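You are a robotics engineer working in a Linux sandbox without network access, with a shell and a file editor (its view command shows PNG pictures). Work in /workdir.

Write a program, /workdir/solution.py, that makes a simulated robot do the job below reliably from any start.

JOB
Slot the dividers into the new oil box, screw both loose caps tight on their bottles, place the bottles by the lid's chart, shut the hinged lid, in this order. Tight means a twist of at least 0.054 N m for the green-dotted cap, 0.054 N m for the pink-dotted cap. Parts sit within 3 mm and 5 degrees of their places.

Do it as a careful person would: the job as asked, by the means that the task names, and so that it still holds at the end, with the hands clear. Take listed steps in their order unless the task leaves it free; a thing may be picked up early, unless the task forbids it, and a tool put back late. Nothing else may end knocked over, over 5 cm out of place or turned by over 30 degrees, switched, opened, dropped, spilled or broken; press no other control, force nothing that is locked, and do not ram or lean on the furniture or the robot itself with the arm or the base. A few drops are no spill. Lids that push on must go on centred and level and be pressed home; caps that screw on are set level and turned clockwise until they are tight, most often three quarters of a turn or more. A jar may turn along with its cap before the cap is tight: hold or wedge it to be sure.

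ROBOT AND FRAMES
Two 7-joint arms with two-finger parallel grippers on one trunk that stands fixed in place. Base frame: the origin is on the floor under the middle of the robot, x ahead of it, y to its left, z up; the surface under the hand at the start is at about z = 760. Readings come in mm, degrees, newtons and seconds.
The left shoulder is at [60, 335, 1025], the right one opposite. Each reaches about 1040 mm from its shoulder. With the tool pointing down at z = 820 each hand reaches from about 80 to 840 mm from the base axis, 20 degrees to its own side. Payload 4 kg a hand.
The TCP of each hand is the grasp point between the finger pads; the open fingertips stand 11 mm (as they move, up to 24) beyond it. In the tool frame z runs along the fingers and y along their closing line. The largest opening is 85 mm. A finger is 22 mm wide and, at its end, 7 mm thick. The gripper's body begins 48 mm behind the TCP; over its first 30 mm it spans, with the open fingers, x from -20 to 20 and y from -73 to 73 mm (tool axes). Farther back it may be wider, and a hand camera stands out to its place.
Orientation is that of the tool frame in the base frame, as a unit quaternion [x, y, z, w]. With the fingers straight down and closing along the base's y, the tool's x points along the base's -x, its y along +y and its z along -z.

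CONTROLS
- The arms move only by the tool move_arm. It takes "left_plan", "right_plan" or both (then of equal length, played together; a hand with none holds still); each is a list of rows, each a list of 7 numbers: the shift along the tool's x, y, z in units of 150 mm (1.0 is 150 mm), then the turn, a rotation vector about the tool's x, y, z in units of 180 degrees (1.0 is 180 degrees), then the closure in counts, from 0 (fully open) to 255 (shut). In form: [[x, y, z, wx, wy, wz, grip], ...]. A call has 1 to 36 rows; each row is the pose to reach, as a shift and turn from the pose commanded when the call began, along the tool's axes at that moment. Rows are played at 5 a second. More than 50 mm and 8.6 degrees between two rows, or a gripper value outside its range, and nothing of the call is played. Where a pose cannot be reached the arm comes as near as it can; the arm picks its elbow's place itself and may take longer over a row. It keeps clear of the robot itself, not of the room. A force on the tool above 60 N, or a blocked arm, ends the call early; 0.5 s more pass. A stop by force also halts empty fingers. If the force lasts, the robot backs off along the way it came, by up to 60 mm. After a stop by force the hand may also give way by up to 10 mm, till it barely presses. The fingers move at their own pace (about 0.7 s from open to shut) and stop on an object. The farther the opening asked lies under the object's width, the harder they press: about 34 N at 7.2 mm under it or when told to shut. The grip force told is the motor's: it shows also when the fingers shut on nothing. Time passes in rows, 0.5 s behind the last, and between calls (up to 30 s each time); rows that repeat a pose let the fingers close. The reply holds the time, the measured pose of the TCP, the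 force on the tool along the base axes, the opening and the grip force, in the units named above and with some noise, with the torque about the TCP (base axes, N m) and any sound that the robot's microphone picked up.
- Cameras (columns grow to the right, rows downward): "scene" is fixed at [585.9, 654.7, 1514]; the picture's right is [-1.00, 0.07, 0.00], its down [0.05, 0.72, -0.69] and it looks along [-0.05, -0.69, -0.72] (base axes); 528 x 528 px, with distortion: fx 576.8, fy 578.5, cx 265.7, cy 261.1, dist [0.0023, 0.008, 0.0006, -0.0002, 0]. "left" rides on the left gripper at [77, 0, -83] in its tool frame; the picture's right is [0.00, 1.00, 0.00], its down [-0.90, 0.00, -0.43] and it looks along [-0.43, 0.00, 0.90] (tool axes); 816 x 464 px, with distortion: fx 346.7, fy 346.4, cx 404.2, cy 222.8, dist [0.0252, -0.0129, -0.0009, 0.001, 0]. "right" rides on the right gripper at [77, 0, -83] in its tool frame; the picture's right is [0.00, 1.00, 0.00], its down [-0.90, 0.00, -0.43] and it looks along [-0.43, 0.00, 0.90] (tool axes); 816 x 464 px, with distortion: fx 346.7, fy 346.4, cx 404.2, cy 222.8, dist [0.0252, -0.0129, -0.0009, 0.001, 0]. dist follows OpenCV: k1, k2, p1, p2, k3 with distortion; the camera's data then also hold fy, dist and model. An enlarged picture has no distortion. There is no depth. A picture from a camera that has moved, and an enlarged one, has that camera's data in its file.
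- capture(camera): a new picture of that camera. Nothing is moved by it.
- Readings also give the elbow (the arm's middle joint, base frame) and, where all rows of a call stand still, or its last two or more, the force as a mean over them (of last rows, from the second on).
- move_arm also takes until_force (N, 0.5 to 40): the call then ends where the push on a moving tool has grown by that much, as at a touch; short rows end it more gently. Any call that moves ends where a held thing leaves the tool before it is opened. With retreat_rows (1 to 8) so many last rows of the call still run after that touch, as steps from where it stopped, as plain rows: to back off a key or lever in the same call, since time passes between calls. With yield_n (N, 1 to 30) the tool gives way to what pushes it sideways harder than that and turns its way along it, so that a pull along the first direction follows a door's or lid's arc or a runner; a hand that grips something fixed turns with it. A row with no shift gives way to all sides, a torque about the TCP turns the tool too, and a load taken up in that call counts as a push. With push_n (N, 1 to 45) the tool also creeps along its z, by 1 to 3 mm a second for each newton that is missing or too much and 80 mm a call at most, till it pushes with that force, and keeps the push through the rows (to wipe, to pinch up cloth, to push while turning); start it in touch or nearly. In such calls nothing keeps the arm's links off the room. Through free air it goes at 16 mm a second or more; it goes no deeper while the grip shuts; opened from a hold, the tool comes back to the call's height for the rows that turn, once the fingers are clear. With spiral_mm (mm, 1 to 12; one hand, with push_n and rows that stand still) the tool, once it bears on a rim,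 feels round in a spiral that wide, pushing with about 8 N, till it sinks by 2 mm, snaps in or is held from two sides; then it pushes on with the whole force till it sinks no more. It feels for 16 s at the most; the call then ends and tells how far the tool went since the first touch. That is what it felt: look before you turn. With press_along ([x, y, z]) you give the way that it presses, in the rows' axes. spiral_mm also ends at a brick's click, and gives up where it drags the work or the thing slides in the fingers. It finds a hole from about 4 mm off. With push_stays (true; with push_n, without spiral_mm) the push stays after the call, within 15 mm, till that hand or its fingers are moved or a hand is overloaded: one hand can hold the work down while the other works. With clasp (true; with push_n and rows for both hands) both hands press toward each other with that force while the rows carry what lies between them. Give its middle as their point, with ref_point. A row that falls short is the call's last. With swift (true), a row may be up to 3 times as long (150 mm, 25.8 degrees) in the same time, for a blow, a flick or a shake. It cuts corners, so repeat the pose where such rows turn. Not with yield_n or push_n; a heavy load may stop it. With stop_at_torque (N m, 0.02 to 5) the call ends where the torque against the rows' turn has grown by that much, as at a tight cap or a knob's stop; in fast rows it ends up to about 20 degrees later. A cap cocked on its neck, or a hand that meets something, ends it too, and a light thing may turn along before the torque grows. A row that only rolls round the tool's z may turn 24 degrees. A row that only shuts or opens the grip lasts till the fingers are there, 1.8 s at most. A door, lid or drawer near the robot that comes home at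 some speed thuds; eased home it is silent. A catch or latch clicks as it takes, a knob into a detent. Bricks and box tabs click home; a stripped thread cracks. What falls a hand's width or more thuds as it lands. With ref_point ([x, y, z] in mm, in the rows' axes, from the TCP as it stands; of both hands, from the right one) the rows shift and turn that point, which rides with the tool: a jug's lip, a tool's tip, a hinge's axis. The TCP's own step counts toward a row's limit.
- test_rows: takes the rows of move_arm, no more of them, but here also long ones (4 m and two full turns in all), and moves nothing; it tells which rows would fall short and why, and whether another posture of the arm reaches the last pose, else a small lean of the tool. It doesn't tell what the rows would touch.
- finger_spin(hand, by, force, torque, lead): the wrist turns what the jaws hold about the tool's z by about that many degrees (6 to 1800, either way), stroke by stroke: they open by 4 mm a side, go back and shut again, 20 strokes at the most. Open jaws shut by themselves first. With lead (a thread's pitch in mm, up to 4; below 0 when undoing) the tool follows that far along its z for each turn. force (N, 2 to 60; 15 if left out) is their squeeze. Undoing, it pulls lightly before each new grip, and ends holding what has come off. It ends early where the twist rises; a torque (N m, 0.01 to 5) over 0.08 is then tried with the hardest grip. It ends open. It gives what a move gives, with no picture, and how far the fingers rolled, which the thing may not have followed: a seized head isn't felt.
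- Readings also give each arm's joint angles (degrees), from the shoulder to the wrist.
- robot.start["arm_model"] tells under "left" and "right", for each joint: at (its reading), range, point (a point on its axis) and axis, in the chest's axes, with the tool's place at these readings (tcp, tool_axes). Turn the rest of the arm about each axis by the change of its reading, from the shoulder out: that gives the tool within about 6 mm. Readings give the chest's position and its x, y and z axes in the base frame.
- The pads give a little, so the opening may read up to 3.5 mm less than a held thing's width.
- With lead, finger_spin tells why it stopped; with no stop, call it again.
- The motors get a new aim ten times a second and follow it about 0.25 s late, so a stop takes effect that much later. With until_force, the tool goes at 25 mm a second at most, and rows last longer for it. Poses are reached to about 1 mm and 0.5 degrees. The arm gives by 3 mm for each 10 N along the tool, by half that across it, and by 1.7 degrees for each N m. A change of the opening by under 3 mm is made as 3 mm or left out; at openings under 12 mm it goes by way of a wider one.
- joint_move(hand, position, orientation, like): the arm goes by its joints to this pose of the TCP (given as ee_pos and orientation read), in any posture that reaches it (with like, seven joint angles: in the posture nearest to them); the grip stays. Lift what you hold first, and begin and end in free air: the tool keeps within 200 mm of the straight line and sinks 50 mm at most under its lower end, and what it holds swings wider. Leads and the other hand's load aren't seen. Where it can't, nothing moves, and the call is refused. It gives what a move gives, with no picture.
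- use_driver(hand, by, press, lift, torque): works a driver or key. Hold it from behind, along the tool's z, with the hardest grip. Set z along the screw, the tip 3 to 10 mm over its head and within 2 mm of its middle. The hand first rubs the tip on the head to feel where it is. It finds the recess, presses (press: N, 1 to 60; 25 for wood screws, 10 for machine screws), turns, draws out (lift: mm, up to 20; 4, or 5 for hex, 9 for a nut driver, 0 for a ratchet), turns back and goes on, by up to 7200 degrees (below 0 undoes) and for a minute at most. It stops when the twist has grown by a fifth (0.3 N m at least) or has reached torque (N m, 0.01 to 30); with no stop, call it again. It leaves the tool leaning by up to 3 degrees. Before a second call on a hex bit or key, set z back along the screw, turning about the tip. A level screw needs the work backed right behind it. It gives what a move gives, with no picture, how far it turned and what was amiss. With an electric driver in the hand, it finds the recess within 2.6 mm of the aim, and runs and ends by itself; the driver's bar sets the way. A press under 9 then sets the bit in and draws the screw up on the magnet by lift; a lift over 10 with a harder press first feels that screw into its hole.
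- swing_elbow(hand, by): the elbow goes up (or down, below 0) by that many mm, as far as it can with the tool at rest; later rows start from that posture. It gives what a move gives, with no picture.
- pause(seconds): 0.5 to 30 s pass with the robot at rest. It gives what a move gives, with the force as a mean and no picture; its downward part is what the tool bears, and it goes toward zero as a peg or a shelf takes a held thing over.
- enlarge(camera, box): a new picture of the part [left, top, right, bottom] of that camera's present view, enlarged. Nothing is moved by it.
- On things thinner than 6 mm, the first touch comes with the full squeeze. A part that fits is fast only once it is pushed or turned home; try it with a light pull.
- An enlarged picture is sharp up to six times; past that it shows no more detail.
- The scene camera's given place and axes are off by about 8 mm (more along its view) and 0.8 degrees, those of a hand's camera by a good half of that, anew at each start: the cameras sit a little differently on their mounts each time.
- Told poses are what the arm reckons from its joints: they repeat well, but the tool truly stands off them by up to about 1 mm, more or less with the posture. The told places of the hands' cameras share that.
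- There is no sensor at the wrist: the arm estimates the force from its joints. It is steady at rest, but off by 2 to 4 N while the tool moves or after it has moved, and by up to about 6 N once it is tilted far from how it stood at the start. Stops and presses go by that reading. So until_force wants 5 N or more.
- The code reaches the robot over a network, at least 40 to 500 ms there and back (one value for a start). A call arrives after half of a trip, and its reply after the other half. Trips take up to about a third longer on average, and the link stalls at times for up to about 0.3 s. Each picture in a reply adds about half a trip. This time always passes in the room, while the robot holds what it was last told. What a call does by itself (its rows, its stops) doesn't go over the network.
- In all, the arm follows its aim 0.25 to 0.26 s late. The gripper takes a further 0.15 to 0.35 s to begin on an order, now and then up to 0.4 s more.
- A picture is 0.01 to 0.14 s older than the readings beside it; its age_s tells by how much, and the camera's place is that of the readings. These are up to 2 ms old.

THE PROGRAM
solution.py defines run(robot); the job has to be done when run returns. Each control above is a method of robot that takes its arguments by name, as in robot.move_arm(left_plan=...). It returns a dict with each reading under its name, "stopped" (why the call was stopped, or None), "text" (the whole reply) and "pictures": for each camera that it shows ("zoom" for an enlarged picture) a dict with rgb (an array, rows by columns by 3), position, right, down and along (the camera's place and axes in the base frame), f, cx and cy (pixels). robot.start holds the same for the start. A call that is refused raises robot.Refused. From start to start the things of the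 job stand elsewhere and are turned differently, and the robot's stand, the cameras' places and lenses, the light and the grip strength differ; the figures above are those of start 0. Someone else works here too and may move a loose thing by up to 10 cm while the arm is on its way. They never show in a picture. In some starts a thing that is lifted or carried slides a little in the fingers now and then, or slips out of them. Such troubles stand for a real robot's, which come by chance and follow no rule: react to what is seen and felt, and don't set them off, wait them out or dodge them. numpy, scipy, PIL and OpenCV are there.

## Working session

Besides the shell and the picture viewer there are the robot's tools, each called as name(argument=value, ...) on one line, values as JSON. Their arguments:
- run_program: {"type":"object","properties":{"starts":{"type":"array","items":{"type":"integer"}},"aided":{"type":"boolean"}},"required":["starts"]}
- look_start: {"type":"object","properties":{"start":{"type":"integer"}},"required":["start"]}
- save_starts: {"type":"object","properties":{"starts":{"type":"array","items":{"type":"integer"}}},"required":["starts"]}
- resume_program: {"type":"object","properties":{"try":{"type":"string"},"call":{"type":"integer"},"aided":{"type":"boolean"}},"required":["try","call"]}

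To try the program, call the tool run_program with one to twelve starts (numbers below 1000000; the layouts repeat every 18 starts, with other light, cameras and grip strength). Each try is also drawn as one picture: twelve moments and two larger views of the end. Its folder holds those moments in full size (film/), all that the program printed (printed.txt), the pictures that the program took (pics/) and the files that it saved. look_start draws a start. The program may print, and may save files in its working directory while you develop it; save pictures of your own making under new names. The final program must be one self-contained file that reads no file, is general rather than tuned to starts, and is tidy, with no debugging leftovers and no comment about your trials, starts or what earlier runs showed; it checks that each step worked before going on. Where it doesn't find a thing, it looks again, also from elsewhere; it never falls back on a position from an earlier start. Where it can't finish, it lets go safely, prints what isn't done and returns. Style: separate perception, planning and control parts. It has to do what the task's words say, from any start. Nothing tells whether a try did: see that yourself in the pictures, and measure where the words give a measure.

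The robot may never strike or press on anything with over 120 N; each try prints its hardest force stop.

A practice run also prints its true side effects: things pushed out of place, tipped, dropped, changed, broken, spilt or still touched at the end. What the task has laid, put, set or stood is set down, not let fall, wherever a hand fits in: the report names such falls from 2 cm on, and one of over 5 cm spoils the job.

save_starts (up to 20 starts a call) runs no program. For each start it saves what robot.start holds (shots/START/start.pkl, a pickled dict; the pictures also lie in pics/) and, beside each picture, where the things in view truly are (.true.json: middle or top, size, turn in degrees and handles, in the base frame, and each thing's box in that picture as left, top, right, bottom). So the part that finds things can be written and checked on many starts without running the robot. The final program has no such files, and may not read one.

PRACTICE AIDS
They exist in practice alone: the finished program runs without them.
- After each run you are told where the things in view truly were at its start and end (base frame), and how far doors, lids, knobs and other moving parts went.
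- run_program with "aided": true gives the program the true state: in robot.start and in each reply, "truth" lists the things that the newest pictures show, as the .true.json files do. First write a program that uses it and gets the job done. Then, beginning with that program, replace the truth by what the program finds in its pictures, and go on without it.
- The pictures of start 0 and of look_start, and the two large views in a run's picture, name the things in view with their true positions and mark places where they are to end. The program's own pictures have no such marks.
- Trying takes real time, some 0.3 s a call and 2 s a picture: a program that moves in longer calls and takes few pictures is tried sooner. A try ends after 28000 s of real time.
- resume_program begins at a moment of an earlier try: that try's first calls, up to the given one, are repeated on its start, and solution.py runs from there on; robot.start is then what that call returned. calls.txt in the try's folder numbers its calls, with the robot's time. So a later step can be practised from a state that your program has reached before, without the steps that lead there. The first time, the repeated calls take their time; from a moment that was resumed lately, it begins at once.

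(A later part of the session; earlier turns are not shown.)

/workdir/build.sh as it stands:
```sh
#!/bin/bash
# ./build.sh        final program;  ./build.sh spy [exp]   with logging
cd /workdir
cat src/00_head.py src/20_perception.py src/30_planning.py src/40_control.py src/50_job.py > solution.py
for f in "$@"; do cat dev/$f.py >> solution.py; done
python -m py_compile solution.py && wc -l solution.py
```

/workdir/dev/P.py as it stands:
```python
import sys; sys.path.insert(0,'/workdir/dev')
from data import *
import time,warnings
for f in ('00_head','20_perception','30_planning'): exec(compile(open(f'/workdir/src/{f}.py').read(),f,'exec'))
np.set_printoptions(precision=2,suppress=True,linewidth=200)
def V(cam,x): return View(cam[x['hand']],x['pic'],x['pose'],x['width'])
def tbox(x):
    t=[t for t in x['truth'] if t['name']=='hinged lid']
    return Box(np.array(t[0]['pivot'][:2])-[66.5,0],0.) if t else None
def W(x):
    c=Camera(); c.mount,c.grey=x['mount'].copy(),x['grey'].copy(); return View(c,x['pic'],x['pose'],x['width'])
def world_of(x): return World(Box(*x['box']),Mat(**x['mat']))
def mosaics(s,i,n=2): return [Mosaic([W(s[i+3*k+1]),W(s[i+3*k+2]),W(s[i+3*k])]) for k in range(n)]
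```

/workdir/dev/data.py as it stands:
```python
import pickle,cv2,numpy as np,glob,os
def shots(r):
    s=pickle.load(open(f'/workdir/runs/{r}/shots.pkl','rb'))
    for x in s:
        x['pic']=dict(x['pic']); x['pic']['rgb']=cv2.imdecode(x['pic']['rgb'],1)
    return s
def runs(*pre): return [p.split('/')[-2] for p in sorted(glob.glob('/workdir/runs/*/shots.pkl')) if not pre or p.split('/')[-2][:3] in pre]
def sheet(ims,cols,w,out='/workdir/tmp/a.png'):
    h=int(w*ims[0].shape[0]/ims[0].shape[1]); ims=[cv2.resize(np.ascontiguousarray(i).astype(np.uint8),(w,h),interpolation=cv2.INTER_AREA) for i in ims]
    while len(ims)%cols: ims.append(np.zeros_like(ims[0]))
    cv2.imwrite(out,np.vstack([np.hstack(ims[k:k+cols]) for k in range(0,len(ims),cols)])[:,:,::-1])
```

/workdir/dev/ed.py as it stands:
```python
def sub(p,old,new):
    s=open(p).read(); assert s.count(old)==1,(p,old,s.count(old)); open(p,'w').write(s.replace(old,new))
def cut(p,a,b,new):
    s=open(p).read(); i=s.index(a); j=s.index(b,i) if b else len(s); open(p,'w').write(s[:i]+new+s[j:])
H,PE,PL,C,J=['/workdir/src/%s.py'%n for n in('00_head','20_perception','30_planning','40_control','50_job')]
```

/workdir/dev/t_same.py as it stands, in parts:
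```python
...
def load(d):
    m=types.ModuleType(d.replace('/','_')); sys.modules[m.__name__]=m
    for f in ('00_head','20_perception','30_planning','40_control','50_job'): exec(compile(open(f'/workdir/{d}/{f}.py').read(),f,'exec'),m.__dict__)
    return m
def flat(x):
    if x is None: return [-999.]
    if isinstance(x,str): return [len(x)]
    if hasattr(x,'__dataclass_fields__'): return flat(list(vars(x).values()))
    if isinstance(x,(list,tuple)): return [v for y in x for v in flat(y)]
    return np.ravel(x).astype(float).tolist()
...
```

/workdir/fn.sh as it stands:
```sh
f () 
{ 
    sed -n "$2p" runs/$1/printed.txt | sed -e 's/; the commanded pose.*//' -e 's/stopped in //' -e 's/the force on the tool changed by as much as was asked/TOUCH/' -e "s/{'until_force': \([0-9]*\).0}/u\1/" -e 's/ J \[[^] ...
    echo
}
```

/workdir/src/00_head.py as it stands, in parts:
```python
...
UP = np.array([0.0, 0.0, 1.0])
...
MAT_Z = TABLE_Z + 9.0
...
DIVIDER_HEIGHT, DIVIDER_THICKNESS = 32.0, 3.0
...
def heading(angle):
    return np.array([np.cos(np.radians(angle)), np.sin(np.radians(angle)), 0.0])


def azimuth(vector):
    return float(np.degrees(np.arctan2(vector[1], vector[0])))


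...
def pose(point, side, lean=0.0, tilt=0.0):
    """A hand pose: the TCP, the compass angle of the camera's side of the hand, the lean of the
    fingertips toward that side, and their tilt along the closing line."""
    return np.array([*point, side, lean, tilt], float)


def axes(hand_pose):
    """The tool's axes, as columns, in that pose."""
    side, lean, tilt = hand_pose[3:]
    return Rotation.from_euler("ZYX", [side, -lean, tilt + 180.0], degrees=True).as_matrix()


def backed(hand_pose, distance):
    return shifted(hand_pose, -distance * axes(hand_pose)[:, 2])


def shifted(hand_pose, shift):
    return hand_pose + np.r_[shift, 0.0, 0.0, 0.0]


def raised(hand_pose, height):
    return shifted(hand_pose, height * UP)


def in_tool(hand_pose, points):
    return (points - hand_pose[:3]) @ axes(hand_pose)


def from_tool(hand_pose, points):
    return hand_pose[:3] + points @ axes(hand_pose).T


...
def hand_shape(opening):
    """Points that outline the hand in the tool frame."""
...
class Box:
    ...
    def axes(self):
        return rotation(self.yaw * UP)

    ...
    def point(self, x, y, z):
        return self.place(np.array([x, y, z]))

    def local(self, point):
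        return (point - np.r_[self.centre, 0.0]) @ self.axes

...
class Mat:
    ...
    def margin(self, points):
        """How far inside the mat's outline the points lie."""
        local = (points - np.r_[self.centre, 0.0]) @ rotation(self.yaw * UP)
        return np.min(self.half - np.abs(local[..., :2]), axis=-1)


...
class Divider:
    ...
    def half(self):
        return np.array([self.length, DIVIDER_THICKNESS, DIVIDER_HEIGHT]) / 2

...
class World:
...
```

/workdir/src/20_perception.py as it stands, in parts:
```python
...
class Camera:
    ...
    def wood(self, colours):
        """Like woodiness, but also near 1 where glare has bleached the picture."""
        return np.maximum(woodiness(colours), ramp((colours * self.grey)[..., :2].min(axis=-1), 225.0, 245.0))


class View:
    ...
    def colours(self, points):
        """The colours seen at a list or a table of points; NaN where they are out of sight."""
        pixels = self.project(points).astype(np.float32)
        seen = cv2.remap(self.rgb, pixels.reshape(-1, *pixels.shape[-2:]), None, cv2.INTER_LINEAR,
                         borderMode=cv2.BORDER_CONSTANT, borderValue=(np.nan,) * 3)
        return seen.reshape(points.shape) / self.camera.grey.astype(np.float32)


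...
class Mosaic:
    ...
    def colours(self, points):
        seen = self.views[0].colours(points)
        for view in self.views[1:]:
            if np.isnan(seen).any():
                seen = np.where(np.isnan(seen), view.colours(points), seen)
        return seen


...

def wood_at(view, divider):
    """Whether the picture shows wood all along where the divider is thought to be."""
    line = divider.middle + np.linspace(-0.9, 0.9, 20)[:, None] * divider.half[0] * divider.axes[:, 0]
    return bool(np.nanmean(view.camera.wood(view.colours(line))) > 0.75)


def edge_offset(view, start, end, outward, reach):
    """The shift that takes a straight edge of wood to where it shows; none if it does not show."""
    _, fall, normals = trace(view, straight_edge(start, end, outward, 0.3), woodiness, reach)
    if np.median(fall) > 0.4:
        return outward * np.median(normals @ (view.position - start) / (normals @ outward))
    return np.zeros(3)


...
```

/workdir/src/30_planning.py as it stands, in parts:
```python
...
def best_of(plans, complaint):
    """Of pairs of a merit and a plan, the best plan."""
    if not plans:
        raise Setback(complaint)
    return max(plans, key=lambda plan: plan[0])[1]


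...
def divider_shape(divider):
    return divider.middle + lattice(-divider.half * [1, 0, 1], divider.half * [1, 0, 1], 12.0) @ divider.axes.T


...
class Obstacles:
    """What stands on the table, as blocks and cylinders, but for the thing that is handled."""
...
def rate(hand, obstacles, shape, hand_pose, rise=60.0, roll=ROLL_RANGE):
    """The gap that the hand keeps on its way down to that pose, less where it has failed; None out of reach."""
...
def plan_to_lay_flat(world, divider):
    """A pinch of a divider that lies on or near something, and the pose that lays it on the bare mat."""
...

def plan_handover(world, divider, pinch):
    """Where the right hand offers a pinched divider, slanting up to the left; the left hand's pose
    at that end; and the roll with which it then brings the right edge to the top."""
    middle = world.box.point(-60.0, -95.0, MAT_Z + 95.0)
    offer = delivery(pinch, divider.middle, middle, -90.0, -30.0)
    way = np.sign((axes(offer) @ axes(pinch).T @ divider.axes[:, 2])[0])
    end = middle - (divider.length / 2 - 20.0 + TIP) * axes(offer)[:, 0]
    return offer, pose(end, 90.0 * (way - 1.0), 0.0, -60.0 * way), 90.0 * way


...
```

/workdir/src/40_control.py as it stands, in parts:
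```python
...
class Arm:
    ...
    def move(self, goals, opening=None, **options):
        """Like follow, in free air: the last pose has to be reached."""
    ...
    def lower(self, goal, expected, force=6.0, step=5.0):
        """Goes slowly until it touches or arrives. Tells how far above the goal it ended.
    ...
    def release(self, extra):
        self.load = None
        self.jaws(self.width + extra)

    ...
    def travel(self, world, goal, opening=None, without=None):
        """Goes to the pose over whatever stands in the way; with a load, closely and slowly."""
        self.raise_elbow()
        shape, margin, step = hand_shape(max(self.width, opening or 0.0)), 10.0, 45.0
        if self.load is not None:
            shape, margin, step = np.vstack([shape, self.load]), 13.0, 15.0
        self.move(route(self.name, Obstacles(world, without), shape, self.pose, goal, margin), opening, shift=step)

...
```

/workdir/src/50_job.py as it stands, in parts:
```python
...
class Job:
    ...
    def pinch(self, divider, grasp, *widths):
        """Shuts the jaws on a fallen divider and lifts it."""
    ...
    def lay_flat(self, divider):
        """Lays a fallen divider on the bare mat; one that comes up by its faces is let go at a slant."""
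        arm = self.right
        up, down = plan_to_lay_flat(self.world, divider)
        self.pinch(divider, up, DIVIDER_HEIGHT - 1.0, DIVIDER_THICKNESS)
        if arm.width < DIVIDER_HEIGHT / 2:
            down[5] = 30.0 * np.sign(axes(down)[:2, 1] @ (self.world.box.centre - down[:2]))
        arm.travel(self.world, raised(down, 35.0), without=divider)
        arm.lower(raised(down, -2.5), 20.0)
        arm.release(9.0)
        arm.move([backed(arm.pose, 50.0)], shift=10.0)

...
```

```bash
cd /workdir/dev; cat > /tmp/v.py <<'E'
from P import *
import sys
s=shots('038_start820')
sheet([s[i]['pic']['rgb'] for i in (48,50,52,53,54,62)],2,700)
print([ (i,s[i]['pic']['rgb'].shape) for i in (48,49,52,54)])
E
PYTHONPATH=.:$PYTHONPATH python /tmp/v.py; cd ..; . ./fn.sh;  f 038_start822 150,300 170
```

```text
[(48, (459, 816, 3)), (49, (464, 816, 3)), (52, (459, 816, 3)), (54, (464, 816, 3))]
  r 119 move 1  [640.2, -1.8, 858.6] -180 -0 -0 F [2.1, -0.4, -0.5] w 0.0 24 t 218.2 
=> feel_height 0.0
== lay_flat div122[539.4, -75.6, 785.0]@90.0 r180
  r 120 move 13  [539.0, -99.5, 859.9] 90 -0 -0 F [0.8, -0.3, -0.5] w 41.9 0 t 225.8 
  shot 30 pinch
  r 123 move 1  [538.7, -100.1, 847.5] 90 -0 -0 F [1.2, 0.2, -1.0] w 41.9 0 t 228.4 
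  r 124 move 8 u6 [539.3, -100.0, 811.3] 90 -0 -0 F [1.2, -1.0, -0.4] w 41.9 0 t 230.9 
  r 125 move 1  [539.6, -100.4, 811.3] 90 0 -0 F [1.4, -0.7, -0.2] w 2.8 24 t 233.2 
      HELD r long divider [24.3, -0.8, 26.4] tilt 0
  r 126 move 1  [539.8, -99.8, 821.3] 90 0 -0 F [0.4, -1.6, -1.2] w 2.8 24 t 234.2 
      HELD r long divider [24.7, 0.0, 26.4] tilt 0
      TRUE long divider [540.0, -75.0, 795.0] -90.0 0
  r 127 move 3  [539.4, -100.1, 860.8] 90 0 -0 F [1.2, -0.8, -0.7] w 12.1 0 t 236.2 
      TRUE long divider [539.0, -76.0, 785.0] -90.0 0
  r 129 move 1  [539.4, -100.1, 860.8] 90 0 -0 F [1.2, -0.8, -0.6] w 0.0 24 t 239.2 
## drop 39 []
Setback: slipped (on purpose)
== let_go left
== let_go right
  r 130 move 2  [539.4, -99.9, 930.8] 90 0 -0 F [1.0, -0.9, -0.9] w 0.0 23 t 240.4 
  r 131 move 15  [501.3, -459.5, 1051.7] 0 -0 0 F [1.6, -0.1, -0.8] w 0.0 23 t 244.1 
  r 132 move 14  [639.7, -35.3, 996.2] 90 1 -0 F [0.3, -0.6, 1.2] w 0.0 24 t 247.7 
  shot 31 look_at_box
=> fit_box box[639.4, -20.3]@-0.11 0.0s
=> locate_box box[639.4, -20.3]@-0.11 0.0s
  r 135 move 7  [523.1, -264.2, 1031.0] 90 14 -10 F [1.9, -1.0, -1.6] w 0.0 24 t 252.6 
  shot 32 survey_dividers
  shot 33 survey_dividers
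  r 140 move 6  [680.7, -271.9, 1034.0] 70 10 6 F [0.7, -0.1, 0.2] w 0.0 23 t 258.2 
  shot 34 survey_dividers
  shot 35 survey_dividers
=> fit_divider div113[609.6, -215.0, 785.0]@90.0 r0 0.2s
=> fit_divider div113[559.7, -215.1, 785.0]@90.0 r0 0.2s
=> fit_divider div113[537.8, -79.7, 785.0]@91.6 r0 0.4s
=> fit_divider None 0.2s
=> fit_divider None 0.2s
=> find_dividers [div113[609.6, -215.0, 785.0]@90.0 r0 div113[559.7, -215.1, 785.0]@90.0 r0 div113[537.8, -79.7, 785.0]@91.6 r0] 2.2s
  r 145 move 20  [587.7, -80.2, 1033.9] -82 22 3 F [1.9, -2.2, 0.9] w 0.0 24 t 268.4 
  r 146 move 2  [582.7, -69.6, 1022.6] -90 22 3 F [2.2, -0.8, -0.7] w 0.0 24 t 269.6 
  shot 36 survey_dividers
  shot 37 survey_dividers
=> fit_divider div113[609.9, -215.0, 785.0]@90.0 r0 0.4s
=> fit_divider div113[559.8, -215.1, 785.0]@90.0 r0 0.5s
=> fit_divider div122[539.6, -75.1, 785.0]@90.0 r0 0.6s
=> fit_divider None 0.4s
=> fit_divider None 0.4s
=> find_dividers [div113[609.9, -215.0, 785.0]@90.0 r0 div113[559.8, -215.1, 785.0]@90.0 r0 div122[539.6, -75.1, 785.0]@90.0 r0] 3.6s
== lay_flat div122[539.6, -75.1, 785.0]@90.0 r180
  r 151 move 20  [547.0, -94.7, 1023.0] 60 4 0 F [0.9, 0.5, -0.5] w 42.5 0 t 285.3 
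  r 152 move 8  [538.9, -99.4, 859.8] 90 0 -0 F [0.5, 1.0, -0.4] w 42.5 0 t 287.8 
  shot 38 pinch
  r 155 move 1  [539.0, -99.3, 847.5] 90 0 -0 F [0.2, -1.0, -0.8] w 42.5 0 t 290.4 
  r 156 move 8 u6 [539.2, -98.9, 811.6] 90 0 -0 F [1.6, -0.4, 1.0] w 42.5 0 t 292.7 
  r 157 move 1  [539.3, -98.8, 812.1] 90 0 -0 F [1.5, -0.4, 1.0] w 2.8 24 t 294.4 
      HELD r long divider [22.8, -0.4, 27.1] tilt 0
  r 158 move 1  [539.8, -99.4, 822.0] 90 0 -0 F [-0.1, -0.7, -0.8] w 2.8 24 t 295.4 
      HELD r long divider [23.4, 0.1, 27.0] tilt 0
      TRUE long divider [540.0, -76.0, 795.0] -90.0 0
  r 159 move 3  [539.3, -99.5, 862.0] 90 -0 0 F [1.0, -0.5, -1.2] w 2.8 24 t 296.7 
      HELD r long divider [23.5, -0.2, 27.0] tilt 0
      TRUE long divider [539.0, -76.0, 835.0] -90.0 0
  r 160 move 7  [514.5, -133.6, 827.6] 90 -0 30 F [0.7, 1.9, 0.9] w 2.8 24 t 299.6 
      HELD r long divider [23.7, 0.1, 27.1] tilt 30
      TRUE long divider [501.0, -110.0, 804.0] -90.0 30
  r 161 move 8 u6 [513.6, -133.4, 802.8] 90 -0 30 F [-0.8, 0.0, -0.1] w 2.8 24 t 301.9 ["row 8 (right hand): TOUCH
      HELD r long divider [23.5, 0.2, 27.3] tilt 31
      TRUE long divider [500.0, -110.0, 779.0] -90.0 31
  r 162 move 1  [515.0, -134.2, 803.0] 90 -0 30 F [-0.7, 0.3, 0.4] w 12.1 0 t 303.3 
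      TRUE long divider [494.0, -110.0, 770.0] -90.0 56
  r 163 move 5  [539.8, -134.9, 846.1] 90 -0 30 F [0.0, 1.6, -0.7] w 12.1 0 t 305.1 
  r 164 move 8  [539.0, -135.4, 993.0] 90 0 30 F [-0.3, 1.0, 0.1] w 12.1 0 t 306.7 
  r 165 move 4  [639.7, -34.8, 997.9] 90 1 0 F [1.5, -0.9, -1.6] w 12.1 0 t 308.4 
  shot 39 look_at_box
=> fit_box box[639.3, -19.9]@-0.08 0.0s
=> locate_box box[639.3, -19.9]@-0.08 0.0s
  r 168 move 7  [521.7, -264.8, 1030.7] 90 14 -10 F [1.9, -0.6, -0.3] w 0.0 24 t 312.7 
  shot 40 survey_dividers
  shot 41 survey_dividers
  r 173 move 6  [680.7, -270.7, 1032.8] 70 11 7 F [0.0, 0.4, -1.0] w 0.0 23 t 318.2 
  shot 42 survey_dividers
  shot 43 survey_dividers
=> fit_divider div113[609.8, -215.4, 785.0]@90.0 r0 0.2s
=> fit_divider div113[559.7, -215.4, 785.0]@90.0 r0 0.2s
=> fit_divider None 0.3s
=> fit_divider None 0.3s
=> fit_divider None 0.2s
=> fit_divider None 0.6s
=> find_dividers [div113[609.8, -215.4, 785.0]@90.0 r0 div113[559.7, -215.4, 785.0]@90.0 r0 div117[498.6, -114.4, 777.3]@89.9 r65] 3.5s
  r 178 move 20  [587.5, -79.4, 1033.3] -82 22 3 F [2.0, -1.7, -0.7] w 0.0 23 t 329.9 
  r 179 move 2  [583.1, -70.0, 1023.0] -90 22 2 F [0.1, -0.4, -0.1] w 0.0 22 t 331.1 
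  shot 44 survey_dividers
  shot 45 survey_dividers
=> fit_divider div113[609.8, -215.4, 785.0]@90.0 r0 0.4s
=> fit_divider div113[560.0, -215.4, 785.0]@90.0 r0 0.3s
=> fit_divider None 0.5s
=> fit_divider None 0.4s
=> fit_divider None 0.4s
=> find_dividers [div113[609.8, -215.4, 785.0]@90.0 r0 div113[560.0, -215.4, 785.0]@90.0 r0 div121[504.9, -107.6, 783.1]@89.8 r34] 4.0s
== lay_flat div121[504.9, -107.6, 783.1]@89.8 r34
  r 184 move 20  [517.7, -100.6, 1022.8] 60 4 1 F [1.6, -0.2, -1.5] w 42.5 0 t 347.4 
  r 185 move 8  [504.9, -107.5, 855.7] 90 0 -0 F [0.7, -0.1, -0.9] w 42.5 0 t 350.0 
  shot 46 pinch
  r 188 move 1  [505.0, -107.7, 842.5] 90 0 -0 F [-0.1, -1.1, 0.2] w 42.5 0 t 352.6 
  r 189 move 8 u6 [505.2, -107.3, 806.0] 90 0 -0 F [0.9, -0.7, 0.4] w 42.5 0 t 355.0 
  r 190 move 1  [505.1, -107.2, 806.9] 90 0 -0 F [0.8, -1.6, 0.1] w 0.0 23 t 356.6 
Setback: the jaws closed to 0.0 mm on a thing 31 mm wide
== let_go left
== let_go right
  r 191 move 2  [505.3, -106.1, 875.5] 90 0 -0 F [0.8, 0.0, 0.7] w 0.0 24 t 358.5 
  r 192 move 16  [500.9, -459.4, 1053.3] -0 -0 -0 F [1.7, 0.0, 0.0] w 0.0 24 t 363.3 
  r 193 move 14  [639.5, -35.4, 999.6] 90 1 0 F [1.3, -0.2, 0.0] w 0.0 24 t 367.6 
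  shot 47 look_at_box
=> fit_box box[639.5, -20.0]@-0.07 0.0s
=> locate_box box[639.5, -20.0]@-0.07 0.0s
  r 196 move 7  [522.7, -264.9, 1030.4] 90 14 -10 F [1.6, -0.6, 0.0] w 0.0 23 t 371.8 
  shot 48 survey_dividers
  shot 49 survey_dividers
  r 201 move 6  [680.7, -271.1, 1032.3] 70 10 7 F [-0.2, -0.8, 0.1] w 0.0 24 t 377.2 
  shot 50 survey_dividers
  shot 51 survey_dividers
=> fit_divider div113[609.7, -215.2, 785.0]@90.0 r0 0.2s
=> fit_divider div113[559.8, -215.3, 785.0]@90.0 r0 0.2s
=> fit_divider None 0.4s
=> fit_divider None 0.2s
=> fit_divider None 0.2s
=> fit_divider None 0.3s
=> find_dividers [div113[609.7, -215.2, 785.0]@90.0 r0 div113[559.8, -215.3, 785.0]@90.0 r0 div121[505.5, -111.8, 785.0]@89.1 r10] 3.1s
  r 206 move 20  [587.7, -78.9, 1034.0] -83 22 3 F [1.5, -1.3, -0.2] w 0.0 23 t 388.5 
  r 207 move 2  [583.6, -70.0, 1022.8] -90 22 2 F [0.4, -1.4, 0.1] w 0.0 23 t 389.7 
  shot 52 survey_dividers
  shot 53 survey_dividers
=> fit_divider div113[610.0, -215.2, 785.0]@90.0 r0 0.4s
=> fit_divider div113[560.2, -215.3, 785.0]@90.0 r0 0.4s
=> fit_divider None 0.5s
=> fit_divider None 0.4s
=> fit_divider None 0.4s
=> fit_divider None 1.0s
=> find_dividers [div113[610.0, -215.2, 785.0]@90.0 r0 div113[560.2, -215.3, 785.0]@90.0 r0 div117[496.9, -108.4, 777.4]@90.1 r64] 5.5s
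== lay_flat div117[496.9, -108.4, 777.4]@90.1 r64
  r 212 move 20  [510.8, -102.5, 1023.7] 60 4 1 F [1.5, -0.6, -0.1] w 41.5 0 t 407.7 
  r 213 move 9  [497.0, -108.8, 837.8] 90 0 0 F [0.7, -0.3, 0.0] w 41.5 0 t 410.2 
  shot 54 pinch
  r 216 move 1  [496.9, -108.4, 825.4] 90 0 0 F [2.6, -1.1, 0.3] w 41.5 0 t 412.8 
  r 217 move 8 u6 [497.5, -108.3, 791.0] 90 0 -0 F [-0.5, -1.5, 4.4] w 41.9 1 t 415.2 
  r 218 move 1  [499.1, -108.1, 797.7] 90 0 0 F [-0.4, -2.8, 14.8] w 11.2 29 t 417.0 
      HELD r green-dotted cap [126.1, -21.0, 29.0] tilt 0
      TRUE long divider [492.0, -110.0, 772.0] -90.0 44
Setback: the jaws closed to 11.2 mm on a thing 31 mm wide
== let_go left
== let_go right
  r 219 move 1  [499.5, -108.0, 797.4] 90 0 0 F [-0.6, -0.3, 0.0] w 16.7 0 t 418.9 
```

View /workdir/tmp/a.png

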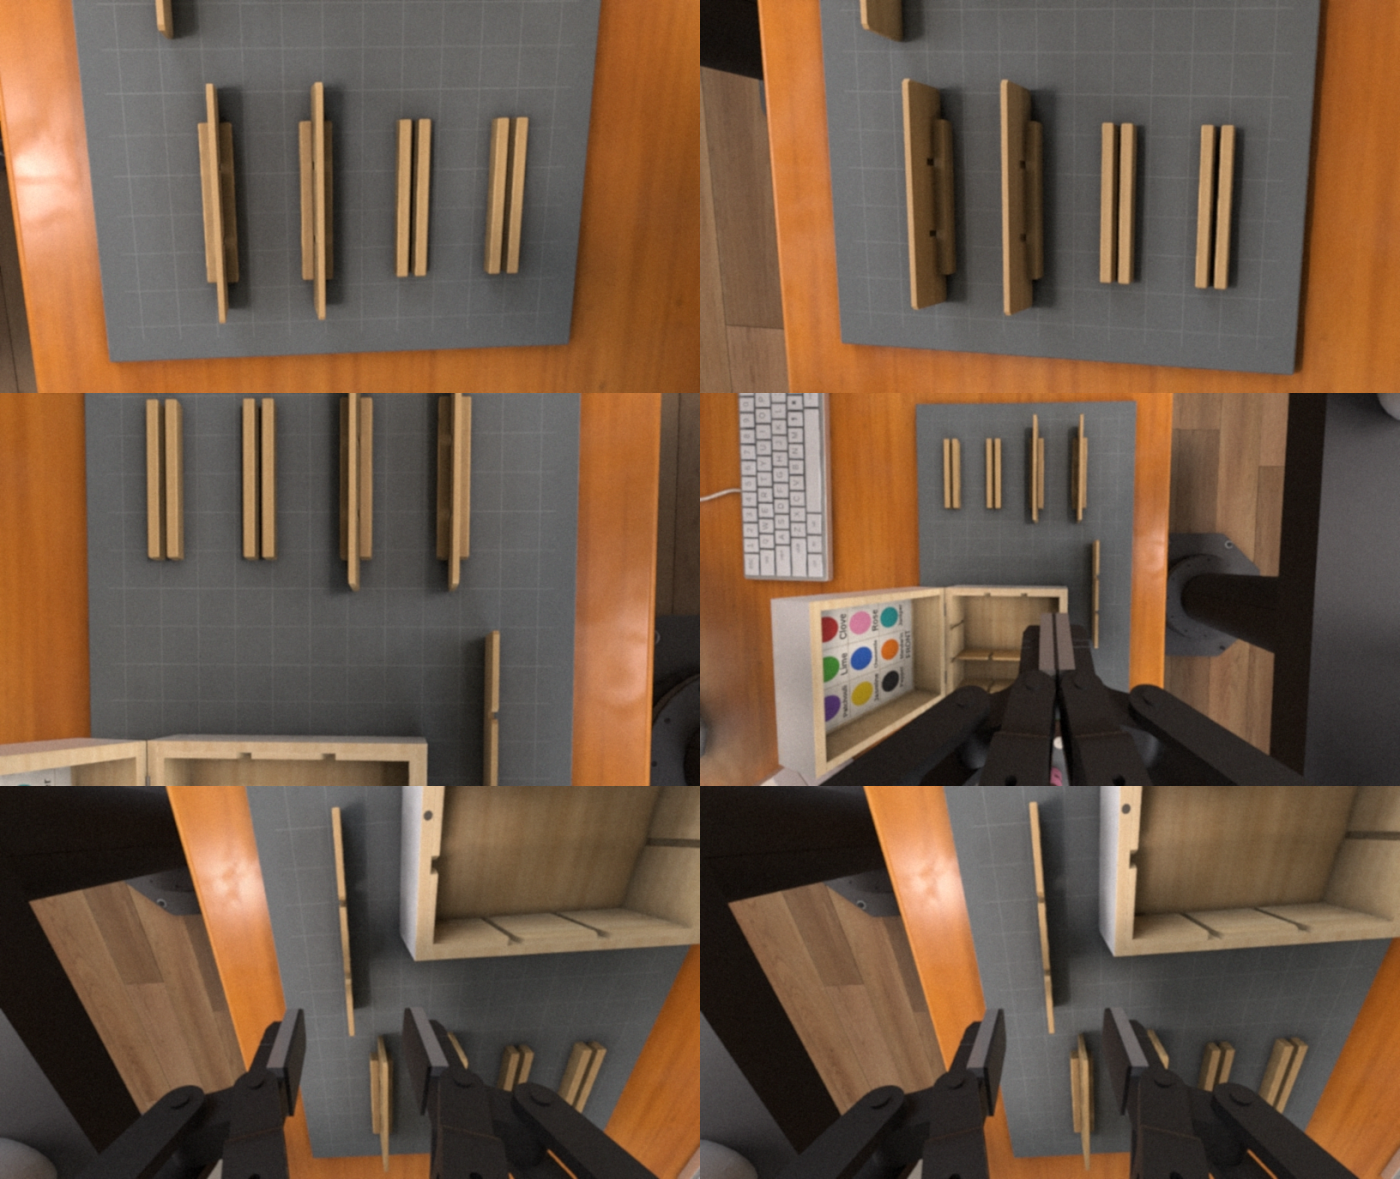

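```bash
cd /workdir; cat src/40_control*; cat dev/ed.py
```

```text
# ======================================================================================
# Control
# ======================================================================================

EASY_POSTURE = [0.0, 20.0, 0.0, 80.0, 0.0, 80.0, 0.0]


def closure(opening):
    return float(np.clip(255.0 * (1.0 - opening / 85.0), 0.0, 255.0))


class Arm:
    """One arm. Rows count from the pose last commanded, so that pose is tracked here: each call
    ends a little off it at random, and a small filter averages those readings."""

    def __init__(self, robot, name):
        self.robot, self.name = robot, name
        self.reply, self.camera = robot.start, Camera()
        self.opening = self.width
        self.load = None                # points of the thing held, in the tool frame
        self.origin = None              # the pose in which it can be put back
        self.pose = pose(np.zeros(3), facing(name, self.read("ee_pos")))
        self.resync()

    def read(self, key):
        return np.array(self.reply[f"{self.name}_{key}"], float)

    @property
    def width(self):
        return float(self.read("gripper_width"))

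    def measured(self):
        """The pose as last read."""
        side, pitch, roll = Rotation.from_quat(self.read("orientation")).as_euler("ZYX", degrees=True)
        return pose(self.read("ee_pos"), self.pose[3] + wrap(side - self.pose[3]), -pitch, wrap(roll - 180.0))

    def resync(self):
        self.pose = self.measured()
        self.axes = axes(self.pose)
        self.doubt_shift, self.doubt_turn = 100.0, 10.0

    def look(self, target=None, half=None):
        """A picture from the hand's camera; with a target, enlarged to that far on either side."""
        self.reply = self.robot.pause(seconds=0.5)
        hand_pose = self.measured()
        if target is None:
            picture = self.robot.capture(camera=self.name)["pictures"][self.name]
        else:
            box = zoom_box(self.robot.start["pictures"][self.name], hand_pose, target, half)
            picture = self.robot.enlarge(camera=self.name, box=box)["pictures"]["zoom"]
        return View(self.camera, picture, hand_pose, self.width)

    def rows(self, poses, openings):
        return [[*map(float, (p[:3] - self.pose[:3]) @ self.axes / 150.0),
                 *map(float, rotation_vector(self.axes.T @ axes(p)) / 180.0),
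                 closure(opening)] for p, opening in zip(poses, openings)]

    def send(self, rows, **options):
        self.reply = self.robot.move_arm(**{f"{self.name}_plan": rows}, **options)

    def play(self, poses, openings, **options):
        """One call of move_arm. Tells whether the last pose was reached."""
        self.send(self.rows(poses, openings), **options)
        start, goal = self.pose, poses[-1]
        self.opening = openings[-1]
        self.pose = (start + goal) / 2
        found = self.measured()
        miss, twist = found[:3] - goal[:3], rotation_vector(axes(found) @ axes(goal).T)
        if self.reply["stopped"] or "push_n" in options or norm(miss) > 4.0 or norm(twist) > 2.5:
            self.resync()
            return False
        self.pose, self.axes = goal.copy(), axes(goal)
        self.doubt_shift += np.radians(norm(goal[:3] - start[:3])) ** 2 * self.doubt_turn + 0.002
        gain = self.doubt_shift / (self.doubt_shift + 0.16)
        self.pose[:3] += gain * miss
        self.doubt_shift *= 1.0 - gain
        if norm(goal[3:] - start[3:]) > 1.0:
            gain = self.doubt_turn / (self.doubt_turn + 0.09)
            self.axes = rotation(gain * twist) @ self.axes
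            self.doubt_turn = self.doubt_turn * (1.0 - gain) + 0.001
        return True

    def follow(self, goals, opening=None, shift=45.0, turn=8.0, **options):
        """Goes through the poses, as far as it gets. Tells whether the last one was reached."""
        poses = [p for a, b in zip([self.pose, *goals], goals) for p in between(a, b, shift, turn)]
        opening = self.opening if opening is None else opening
        while poses:
            poses, count = between(self.pose, poses[0], 49.0, 8.4) + poses[1:], 1
            while count < min(36, len(poses)) and np.abs(poses[count] - self.pose)[3:].sum() < 175.0:
                count += 1
            arrived = self.play(poses[:count], [opening] * count, **options)
            poses = poses[count:]
            if self.load is not None and self.width < 1.0:
                self.load = None
                raise Setback("the thing slipped out of the fingers")
            if self.reply["stopped"]:
                return False
        return arrived

    def move(self, goals, opening=None, **options):
        """Like follow, in free air: the last pose has to be reached."""
        for _ in range(3):
            if self.follow(goals, opening, **options):
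                return
            if self.reply["stopped"]:
                raise Setback(self.reply["stopped"])
            goals = goals[-1:]
        raise OutOfReach("a pose is out of reach")

    def lower(self, goal, expected, force=6.0, step=5.0):
        """Goes slowly until it touches or arrives. Tells how far above the goal it ended.

        The force reading can jump by itself, so a touch higher up than expected is tried once more.
        """
        self.follow([goal], shift=step, until_force=force)
        if self.read("ee_pos")[2] - goal[2] > expected:
            self.rise(3.0)
            self.follow([goal], shift=step, until_force=force)
        return self.read("ee_pos")[2] - goal[2]

    def press(self, force):
        """Pushes along the tool with that force. Tells at what height it came to rest."""
        self.send([[0.0] * 6 + [closure(self.opening)]] * 5, push_n=force)
        self.resync()
        return self.pose[2]

    def feel_height(self, point, side, lean, force):
        """Presses with shut fingers on the point. Tells how far above it they came to rest."""
        touch = pose(point + pad_reach(lean) * UP - 18.0 * np.sin(np.radians(lean)) * heading(side), side, lean)
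        self.move([raised(touch, 14.0)], 0.0)
        height = self.lower(raised(touch, -8.0), 10.5, force, 3.0) - 8.0
        self.rise(30.0)
        return height

    def rise(self, height):
        """Straight up from where the hand is, whatever it was told last."""
        self.resync()
        self.move([raised(self.pose, height)])

    def roll(self, degrees, step, **options):
        """Turns the tool about its own axis; clockwise, seen from behind, is positive."""
        turns = np.linspace(0.0, degrees, int(np.ceil(abs(degrees) / step)) + 1)[1:]
        self.send([[0.0] * 5 + [float(turn) / 180.0, closure(self.opening)] for turn in turns], **options)
        self.pose[3] -= degrees * (0.5 if self.reply["stopped"] else 1.0)
        self.resync()

    def jaws(self, opening):
        self.opening = opening
        self.send([[0.0] * 6 + [closure(opening)]])

    def grasp(self, points, *widths):
        """Shuts on a thing of one of those widths, which then rides with the tool."""
        self.jaws(0.0)
        if not any(max(1.0, width - 3.5) < self.width < width + 1.5 for width in widths):
            raise Setback(f"the jaws closed to {self.width:.1f} mm on a thing {widths[0]:.0f} mm wide")
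        self.origin = self.measured()
        self.load = in_tool(self.origin, points)

    def held(self):
        """Where the points of the thing held are now."""
        return from_tool(self.measured(), self.load)

    def take_over(self, other, width):
        """Shuts on the thing that the other hand holds, which then lets go."""
        self.grasp(other.held(), width)
        self.origin = raised(self.origin, MAT_Z - self.held()[:, 2].min())
        other.release(20.0)

    def release(self, extra):
        self.load = None
        self.jaws(self.width + extra)

    def can_follow(self, goals):
        poses = [p for a, b in zip([self.pose, *goals], goals) for p in between(a, b, 200.0, 30.0)]
        reply = self.robot.test_rows(**{f"{self.name}_plan": self.rows(poses[:36], [self.opening] * 36)})
        return not reply.get(f"{self.name} hand would fall short")

    def travel(self, world, goal, opening=None, without=None):
        """Goes to the pose over whatever stands in the way; with a load, closely and slowly."""
        self.raise_elbow()
        shape, margin, step = hand_shape(max(self.width, opening or 0.0)), 10.0, 45.0
        if self.load is not None:
            shape, margin, step = np.vstack([shape, self.load]), 13.0, 15.0
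        self.move(route(self.name, Obstacles(world, without), shape, self.pose, goal, margin), opening, shift=step)

    def raise_elbow(self):
        """Turning the wrist lets the elbow drift down and out; this brings it back up."""
        sunk = SHOULDER[self.name][2] + wrist_and_elbow(self.name, self.pose)[1][2] - self.read("elbow")[2]
        if sunk > 25.0:
            self.reply = self.robot.swing_elbow(hand=self.name, by=float(sunk))

    @property
    def twisted(self):
        """Whether the shoulder or the wrist has flipped over."""
        joints = self.read("joint angles")
        return bool(abs(joints[0]) > 100.0 or abs(joints[2]) > 100.0 or abs(joints[4]) > 90.0 or joints[5] < 10.0)

    def swing_to(self, goal):
        """Goes to a pose in free air by its joints, ending in an easy posture."""
        self.reply = self.robot.joint_move(hand=self.name, position=goal[:3].tolist(), like=EASY_POSTURE,
                                           orientation=Rotation.from_matrix(axes(goal)).as_quat().tolist())
        self.pose = goal
        self.resync()

    def spin(self, degrees, torque, lead):
        """Turns a cap until the twist reaches that torque. Tells whether it did."""
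        self.reply = self.robot.finger_spin(hand=self.name, by=degrees, force=25.0, torque=torque, lead=lead)
        self.opening = self.width
        self.resync()
        return "rose to the torque" in (self.reply["stopped"] or "")

def sub(p,old,new):
    s=open(p).read(); assert s.count(old)==1,(p,old,s.count(old)); open(p,'w').write(s.replace(old,new))
def cut(p,a,b,new):
    s=open(p).read(); i=s.index(a); j=s.index(b,i) if b else len(s); open(p,'w').write(s[:i]+new+s[j:])
H,PE,PL,C,J=['/workdir/src/%s.py'%n for n in('00_head','20_perception','30_planning','40_control','50_job')]
```

```bash
cd /workdir/dev; cat > /tmp/e.py <<'E'
from ed import *
cut(PE,'def wood_at','def edge_offset','''def wood_at(view, divider):
    """Whether the picture shows wood all along where the divider is thought to be, or just beside that."""
    line = divider.middle + np.linspace(-0.9, 0.9, 20)[:, None] * divider.half[0] * divider.axes[:, 0]
    strip = line[:, None] + np.arange(-7.0, 8.0)[:, None] * heading(divider.yaw + 90.0)
    return bool(np.nanmean(np.fmax.reduce(view.camera.wood(view.colours(strip)), axis=1)) > 0.75)


''')
sub(PL,'def plan_handover','''def plan_to_tip_over(world, divider, load, flat):
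    """The pose from which a divider held by its faces falls over to where that pose would lay it flat."""
    obstacles, plans = Obstacles(world, divider), []
    for way in (-1.0, 1.0):
        slanted = pose(flat[:3], flat[3], 0.0, 30.0 * way)
        foot = from_tool(slanted, load[:, 2].max() * UP)
        place = np.r_[flat[:2], MAT_Z] + 12.0 * heading(azimuth(foot - flat[:3]))
        slanted = shifted(slanted, place - foot)
        gap = rate("right", obstacles, hand_shape(12.0), raised(slanted, 8.0))
        if gap is not None:
            plans.append((min(gap, 3.0) + world.mat.margin(place) / 20.0, slanted))
    return best_of(plans, "no room to tip the divider over")


def plan_handover''')
cut(J,'        self.pinch(divider, up, DIVIDER_HEIGHT - 1.0, DIVIDER_THICKNESS)','        arm.release(9.0)\n        arm.move([backed(arm.pose, 50.0)], shift=10.0)','''        self.pinch(divider, up, DIVIDER_HEIGHT - 1.0, DIVIDER_THICKNESS, 7.0, 11.0)
        if arm.width < DIVIDER_HEIGHT / 2:
            down = plan_to_tip_over(self.world, divider, arm.load, down)
        arm.travel(self.world, raised(down, 35.0), without=divider)
        arm.lower(raised(down, -6.0), 23.0)
''')
E
PYTHONPATH=.:$PYTHONPATH python /tmp/e.py; cd ..; sed -n '/def lay_flat/,/def turn_on_edge/p' src/50_job.py; sed -n '18,55p' src/20_perception.py; ./build.sh spy exp_div; cd dev; cat > /tmp/t.py <<'E'
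from P import *
s=shots('038_start820')
for i,d in ((54,Divider(np.array([443.8,-75,785.]),86.9,122.,180.)),(62,Divider(np.array([443.8,-79.5,785.]),86.5,113.,180.)),(62,Divider(np.array([458.8,-79.5,785.]),86.5,113.,180.))):
    print(wood_at(W(s[i]),d))
w=world_of(s[54]); 
for bx in ((490,-70),(490,-20),(540,-20),(640,30),(490,130)):
    sh=np.array(bx)-w.box.centre
    ww=World(Box(np.array(bx,float),0.),Mat(w.mat.centre+sh,w.mat.half,w.mat.yaw))
    ww.holders=[Divider(ww.box.point(x,-195,785.),90.,113.).holder for x in(-80,-30,20,70)]
    d=Divider(ww.box.point(-100,-55,785.),90.,122.,180.)
    ww.dividers=[d]+[Divider(ww.box.point(x,-195,785.),90.,113.) for x in(-80,-30)]
    up,down=plan_to_lay_flat(ww,d); load=in_tool(up,divider_shape(d))
    t=plan_to_tip_over(ww,d,load,down)
    print(bx,ww.box.local(down[:3]),down[3:],ww.box.local(t[:3]),t[3:],ww.box.local(from_tool(t,load[:,2].max()*UP)))
E
PYTHONPATH=.:$PYTHONPATH python /tmp/t.py
```

```text
    def lay_flat(self, divider):
        """Lays a fallen divider on the bare mat; one that comes up by its faces is let go at a slant."""
        arm = self.right
        up, down = plan_to_lay_flat(self.world, divider)
        self.pinch(divider, up, DIVIDER_HEIGHT - 1.0, DIVIDER_THICKNESS, 7.0, 11.0)
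        if arm.width < DIVIDER_HEIGHT / 2:
            down = plan_to_tip_over(self.world, divider, arm.load, down)
        arm.travel(self.world, raised(down, 35.0), without=divider)
        arm.lower(raised(down, -6.0), 23.0)
        arm.release(9.0)
        arm.move([backed(arm.pose, 50.0)], shift=10.0)

    def turn_on_edge(self, divider, slot):
class View:
    """One picture. Its colours count in units of the mat's; where the fingers show it has none."""

    def __init__(self, camera, picture, hand_pose, opening):
        self.camera, self.picture, self.tcp, self.tool = camera, picture, hand_pose[:3], axes(hand_pose)
        self.rgb = picture["rgb"].astype(np.float32)
        finger = finger_shape(opening)
        for part, mirror in product((finger[:70], finger[70:105], finger[105:]), (1.0, -1.0)):
            pixels = self.project(self.tcp + part * [1.0, mirror, 1.0] @ self.tool.T)
            cv2.fillConvexPoly(self.rgb, cv2.convexHull(np.clip(pixels, -3e3, 3e3).astype(np.int32)), (np.nan,) * 3)

    @property
    def position(self):
        return self.tcp + self.tool @ (CAMERA_AT + self.camera.mount[:3])

    @property
    def turn(self):
        return rotation(self.tool @ self.camera.mount[3:])

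    def project(self, points):
        picture = self.picture
        local = (points - self.position) @ (self.turn @ np.c_[picture["right"], picture["down"], picture["along"]])
        x, y = np.clip(np.moveaxis(local[..., :2] / np.maximum(local[..., 2:], 1.0), -1, 0), -1.6, 1.6)
        if "dist" in picture:
            k1, k2, p1, p2, k3 = picture["dist"]
            r2 = np.minimum(x * x + y * y, 2.5)
            swell = 1.0 + r2 * (k1 + r2 * (k2 + r2 * k3)) + 2 * (p1 * y + p2 * x)
            x, y = x * swell + p2 * r2, y * swell + p1 * r2
        return np.stack([picture["cx"] + picture["f"] * x, picture["cy"] + picture.get("fy", picture["f"]) * y], -1)

    def colours(self, points):
        """The colours seen at a list or a table of points; NaN where they are out of sight."""
        pixels = self.project(points).astype(np.float32)
        seen = cv2.remap(self.rgb, pixels.reshape(-1, *pixels.shape[-2:]), None, cv2.INTER_LINEAR,
                         borderMode=cv2.BORDER_CONSTANT, borderValue=(np.nan,) * 3)
        return seen.reshape(points.shape) / self.camera.grey.astype(np.float32)


2636 solution.py
True
True
False
(490, -70) [-124.14 -113.57  793.  ] [90.  0.  0.] [-113.14 -113.57  808.84] [90.  0. 30.] [-136.14 -113.57  769.  ]
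(490, -20) [-124.14 -113.57  793.  ] [90.  0.  0.] [-113.14 -113.57  808.84] [90.  0. 30.] [-136.14 -113.57  769.  ]
(540, -20) [-124.14 -113.57  793.  ] [90.  0.  0.] [-135.14 -113.57  808.84] [ 90.   0. -30.] [-112.14 -113.57  769.  ]
(640, 30) [-124.14 -113.57  793.  ] [90.  0.  0.] [-135.14 -113.57  808.84] [ 90.   0. -30.] [-112.14 -113.57  769.  ]
(490, 130) [-124.14 -113.57  793.  ] [90.  0.  0.] [-135.14 -113.57  808.84] [ 90.   0. -30.] [-112.14 -113.57  769.  ]
```

run_program(starts=[820,822,826,830,831,832,833,834], aided=true)

```text
start 820: the program ran to its end; ended at 596 s after 354 calls; force stops 0; side effects: none; picture: runs/039_start820/film.png
truly, at the start (base frame, mm): long divider middle [610.0, -215.0, 785.0], turned -90.0 degrees; short divider middle [510.0, -215.0, 785.0], turned -90.0 degrees; long divider middle [560.0, -215.0, 785.0], turned -90.0 degrees; short divider middle [460.0, -215.0, 785.0], turned -90.0 degrees; patchouli oil bottle middle [550.0, 163.0, 799.0], turned -115.0 degrees; lime oil bottle middle [480.0, 83.0, 797.0], turned 58.0 degrees; clove oil bottle middle [610.0, 105.0, 799.0], turned -91.0 degrees; jasmine oil bottle middle [582.0, 322.0, 790.0], turned 66.0 degrees; chamomile oil bottle middle [586.0, 228.0, 799.0], turned -107.0 degrees; rose oil bottle middle [490.0, 159.0, 797.0], turned -80.0 degrees; pepper oil bottle middle [550.0, 101.0, 799.0], turned -93.0 degrees; mandarin oil bottle middle [511.0, 279.0, 790.0], turned -2.0 degrees; juniper oil bottle middle [610.0, 159.0, 799.0], turned -69.0 degrees; green-dotted cap middle [382.0, 84.0, 769.0], turned 171.0 degrees; pink-dotted cap middle [378.0, 150.0, 769.0], turned 38.0 degrees; hinged lid middle [653.0, -20.0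, 868.0], turned to 108.0 degrees (shut 0.0, open 108.0)
truly, at the end (base frame, mm): long divider middle [540.0, -40.0, 790.0], turned -180.0 degrees; short divider middle [560.0, -21.0, 790.0], turned -90.0 degrees; long divider middle [540.0, -3.0, 790.0], turned 0.0 degrees; short divider middle [520.0, -22.0, 790.0], turned -90.0 degrees; patchouli oil bottle middle [550.0, 163.0, 799.0], turned -115.0 degrees; lime oil bottle middle [480.0, 83.0, 797.0], turned 58.0 degrees; clove oil bottle middle [610.0, 105.0, 799.0], turned -91.0 degrees; jasmine oil bottle middle [582.0, 322.0, 790.0], turned 66.0 degrees; chamomile oil bottle middle [586.0, 228.0, 799.0], turned -107.0 degrees; rose oil bottle middle [490.0, 159.0, 797.0], turned -80.0 degrees; pepper oil bottle middle [550.0, 101.0, 799.0], turned -93.0 degrees; mandarin oil bottle middle [511.0, 279.0, 790.0], turned -2.0 degrees; juniper oil bottle middle [610.0, 159.0, 799.0], turned -69.0 degrees; green-dotted cap middle [382.0, 84.0, 769.0], turned 171.0 degrees; pink-dotted cap middle [378.0, 150.0, 769.0], turned 38.0 degrees; hinged lid middle [652.0, -21.0, 868.0], turned to 108.0 degrees (shut 0.0, open 108.0)
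truly, parts that move: hinged lid turns from 0 (shut) to 108 (open) degrees: 108 at the start, 108 to 108 on the way, 108 at the end
                                                                                                                                                                                                                                                                                                                                                                                                                                                                                                                                                                                                                                                                                                                                                                                                                                                                                                                                                                                                                                                                                                                                                                                                                                                                                                                                                                                                                                                                                                                                                                                                                                                                                                                                                                                                                                                                                                                                                                                                                                                                                                                                                                                                                                                                                                                                                          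                                                                                                                                                                                                                      
END t 595.8 cpu 57

start 822: the program ran to its end; ended at 723 s after 383 calls; force stops 0; side effects: none; picture: runs/039_start822/film.png
truly, at the start (base frame, mm): long divider middle [710.0, -215.0, 785.0], turned -90.0 degrees; short divider middle [610.0, -215.0, 785.0], turned -90.0 degrees; long divider middle [660.0, -215.0, 785.0], turned -90.0 degrees; short divider middle [560.0, -215.0, 785.0], turned -90.0 degrees; patchouli oil bottle middle [650.0, 163.0, 799.0], turned -115.0 degrees; lime oil bottle middle [590.0, 105.0, 797.0], turned -78.0 degrees; clove oil bottle middle [710.0, 105.0, 799.0], turned -91.0 degrees; jasmine oil bottle middle [710.0, 221.0, 799.0], turned -104.0 degrees; chamomile oil bottle middle [650.0, 217.0, 799.0], turned -67.0 degrees; rose oil bottle middle [590.0, 159.0, 797.0], turned -80.0 degrees; pepper oil bottle middle [661.0, 113.0, 799.0], turned -138.0 degrees; mandarin oil bottle middle [590.0, 221.0, 799.0], turned -106.0 degrees; juniper oil bottle middle [710.0, 159.0, 799.0], turned -69.0 degrees; green-dotted cap middle [478.0, 18.0, 769.0], turned 174.0 degrees; pink-dotted cap middle [501.0, 159.0, 778.0], turned -179.0 degrees; hinged lid middle [753.0, -20.0, 868.0], turned to 108.0 degrees (shut 0.0, open 108.0)
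truly, at the end (base frame, mm): long divider middle [640.0, -39.0, 790.0], turned 0.0 degrees; short divider middle [659.0, -20.0, 790.0], turned -90.0 degrees; long divider middle [640.0, -2.0, 790.0], turned 0.0 degrees; short divider middle [620.0, -20.0, 790.0], turned 90.0 degrees; patchouli oil bottle middle [650.0, 163.0, 799.0], turned -115.0 degrees; lime oil bottle middle [590.0, 105.0, 797.0], turned -78.0 degrees; clove oil bottle middle [710.0, 105.0, 799.0], turned -91.0 degrees; jasmine oil bottle middle [710.0, 221.0, 799.0], turned -104.0 degrees; chamomile oil bottle middle [650.0, 217.0, 799.0], turned -67.0 degrees; rose oil bottle middle [590.0, 159.0, 797.0], turned -80.0 degrees; pepper oil bottle middle [661.0, 113.0, 799.0], turned -138.0 degrees; mandarin oil bottle middle [590.0, 221.0, 799.0], turned -106.0 degrees; juniper oil bottle middle [710.0, 159.0, 799.0], turned -69.0 degrees; green-dotted cap middle [478.0, 18.0, 769.0], turned 174.0 degrees; pink-dotted cap middle [501.0, 159.0, 778.0], turned -179.0 degrees; hinged lid middle [752.0, -20.0, 868.0], turned to 108.0 degrees (shut 0.0, open 108.0)
truly, parts that move: hinged lid turns from 0 (shut) to 108 (open) degrees: 108 at the start, 108 to 108 on the way, 108 at the end
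                                                                                                                                                                                                                                                                                                                                                                                                                                                                                                                                                                                                                                                                                                                                                                                                                                                                                                                                                                                                                                                                                                                                                                                                                                                                                                                                                                                                                                                                                                                                                                                                                                                                                                                                                                                                                                                                                                                                                                                                                                                                                                                                                                                                                                                                                                                                                                                                                                                                                                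                                                                                
END t 723.1 cpu 62

start 826: the program ran to its end; ended at 418 s after 263 calls; force stops 0; side effects: none; picture: runs/039_start826/film.png
truly, at the start (base frame, mm): long divider middle [610.0, -215.0, 785.0], turned -90.0 degrees; short divider middle [510.0, -215.0, 785.0], turned -90.0 degrees; long divider middle [560.0, -215.0, 785.0], turned -90.0 degrees; short divider middle [460.0, -215.0, 785.0], turned -90.0 degrees; patchouli oil bottle middle [553.0, 145.0, 799.0], turned 27.0 degrees; lime oil bottle middle [454.0, 101.0, 797.0], turned 180.0 degrees; clove oil bottle middle [610.0, 105.0, 799.0], turned -91.0 degrees; jasmine oil bottle middle [637.0, 337.0, 790.0], turned -25.0 degrees; chamomile oil bottle middle [587.0, 302.0, 790.0], turned -52.0 degrees; rose oil bottle middle [490.0, 159.0, 797.0], turned -80.0 degrees; pepper oil bottle middle [550.0, 101.0, 799.0], turned -93.0 degrees; mandarin oil bottle middle [469.0, 216.0, 799.0], turned 93.0 degrees; juniper oil bottle middle [610.0, 159.0, 799.0], turned -69.0 degrees; green-dotted cap middle [415.0, 78.0, 778.0], turned -42.0 degrees; pink-dotted cap middle [424.0, 184.0, 778.0], turned 54.0 degrees; hinged lid middle [653.0, -20.0, 868.0], turned to 108.0 degrees (shut 0.0, open 108.0)
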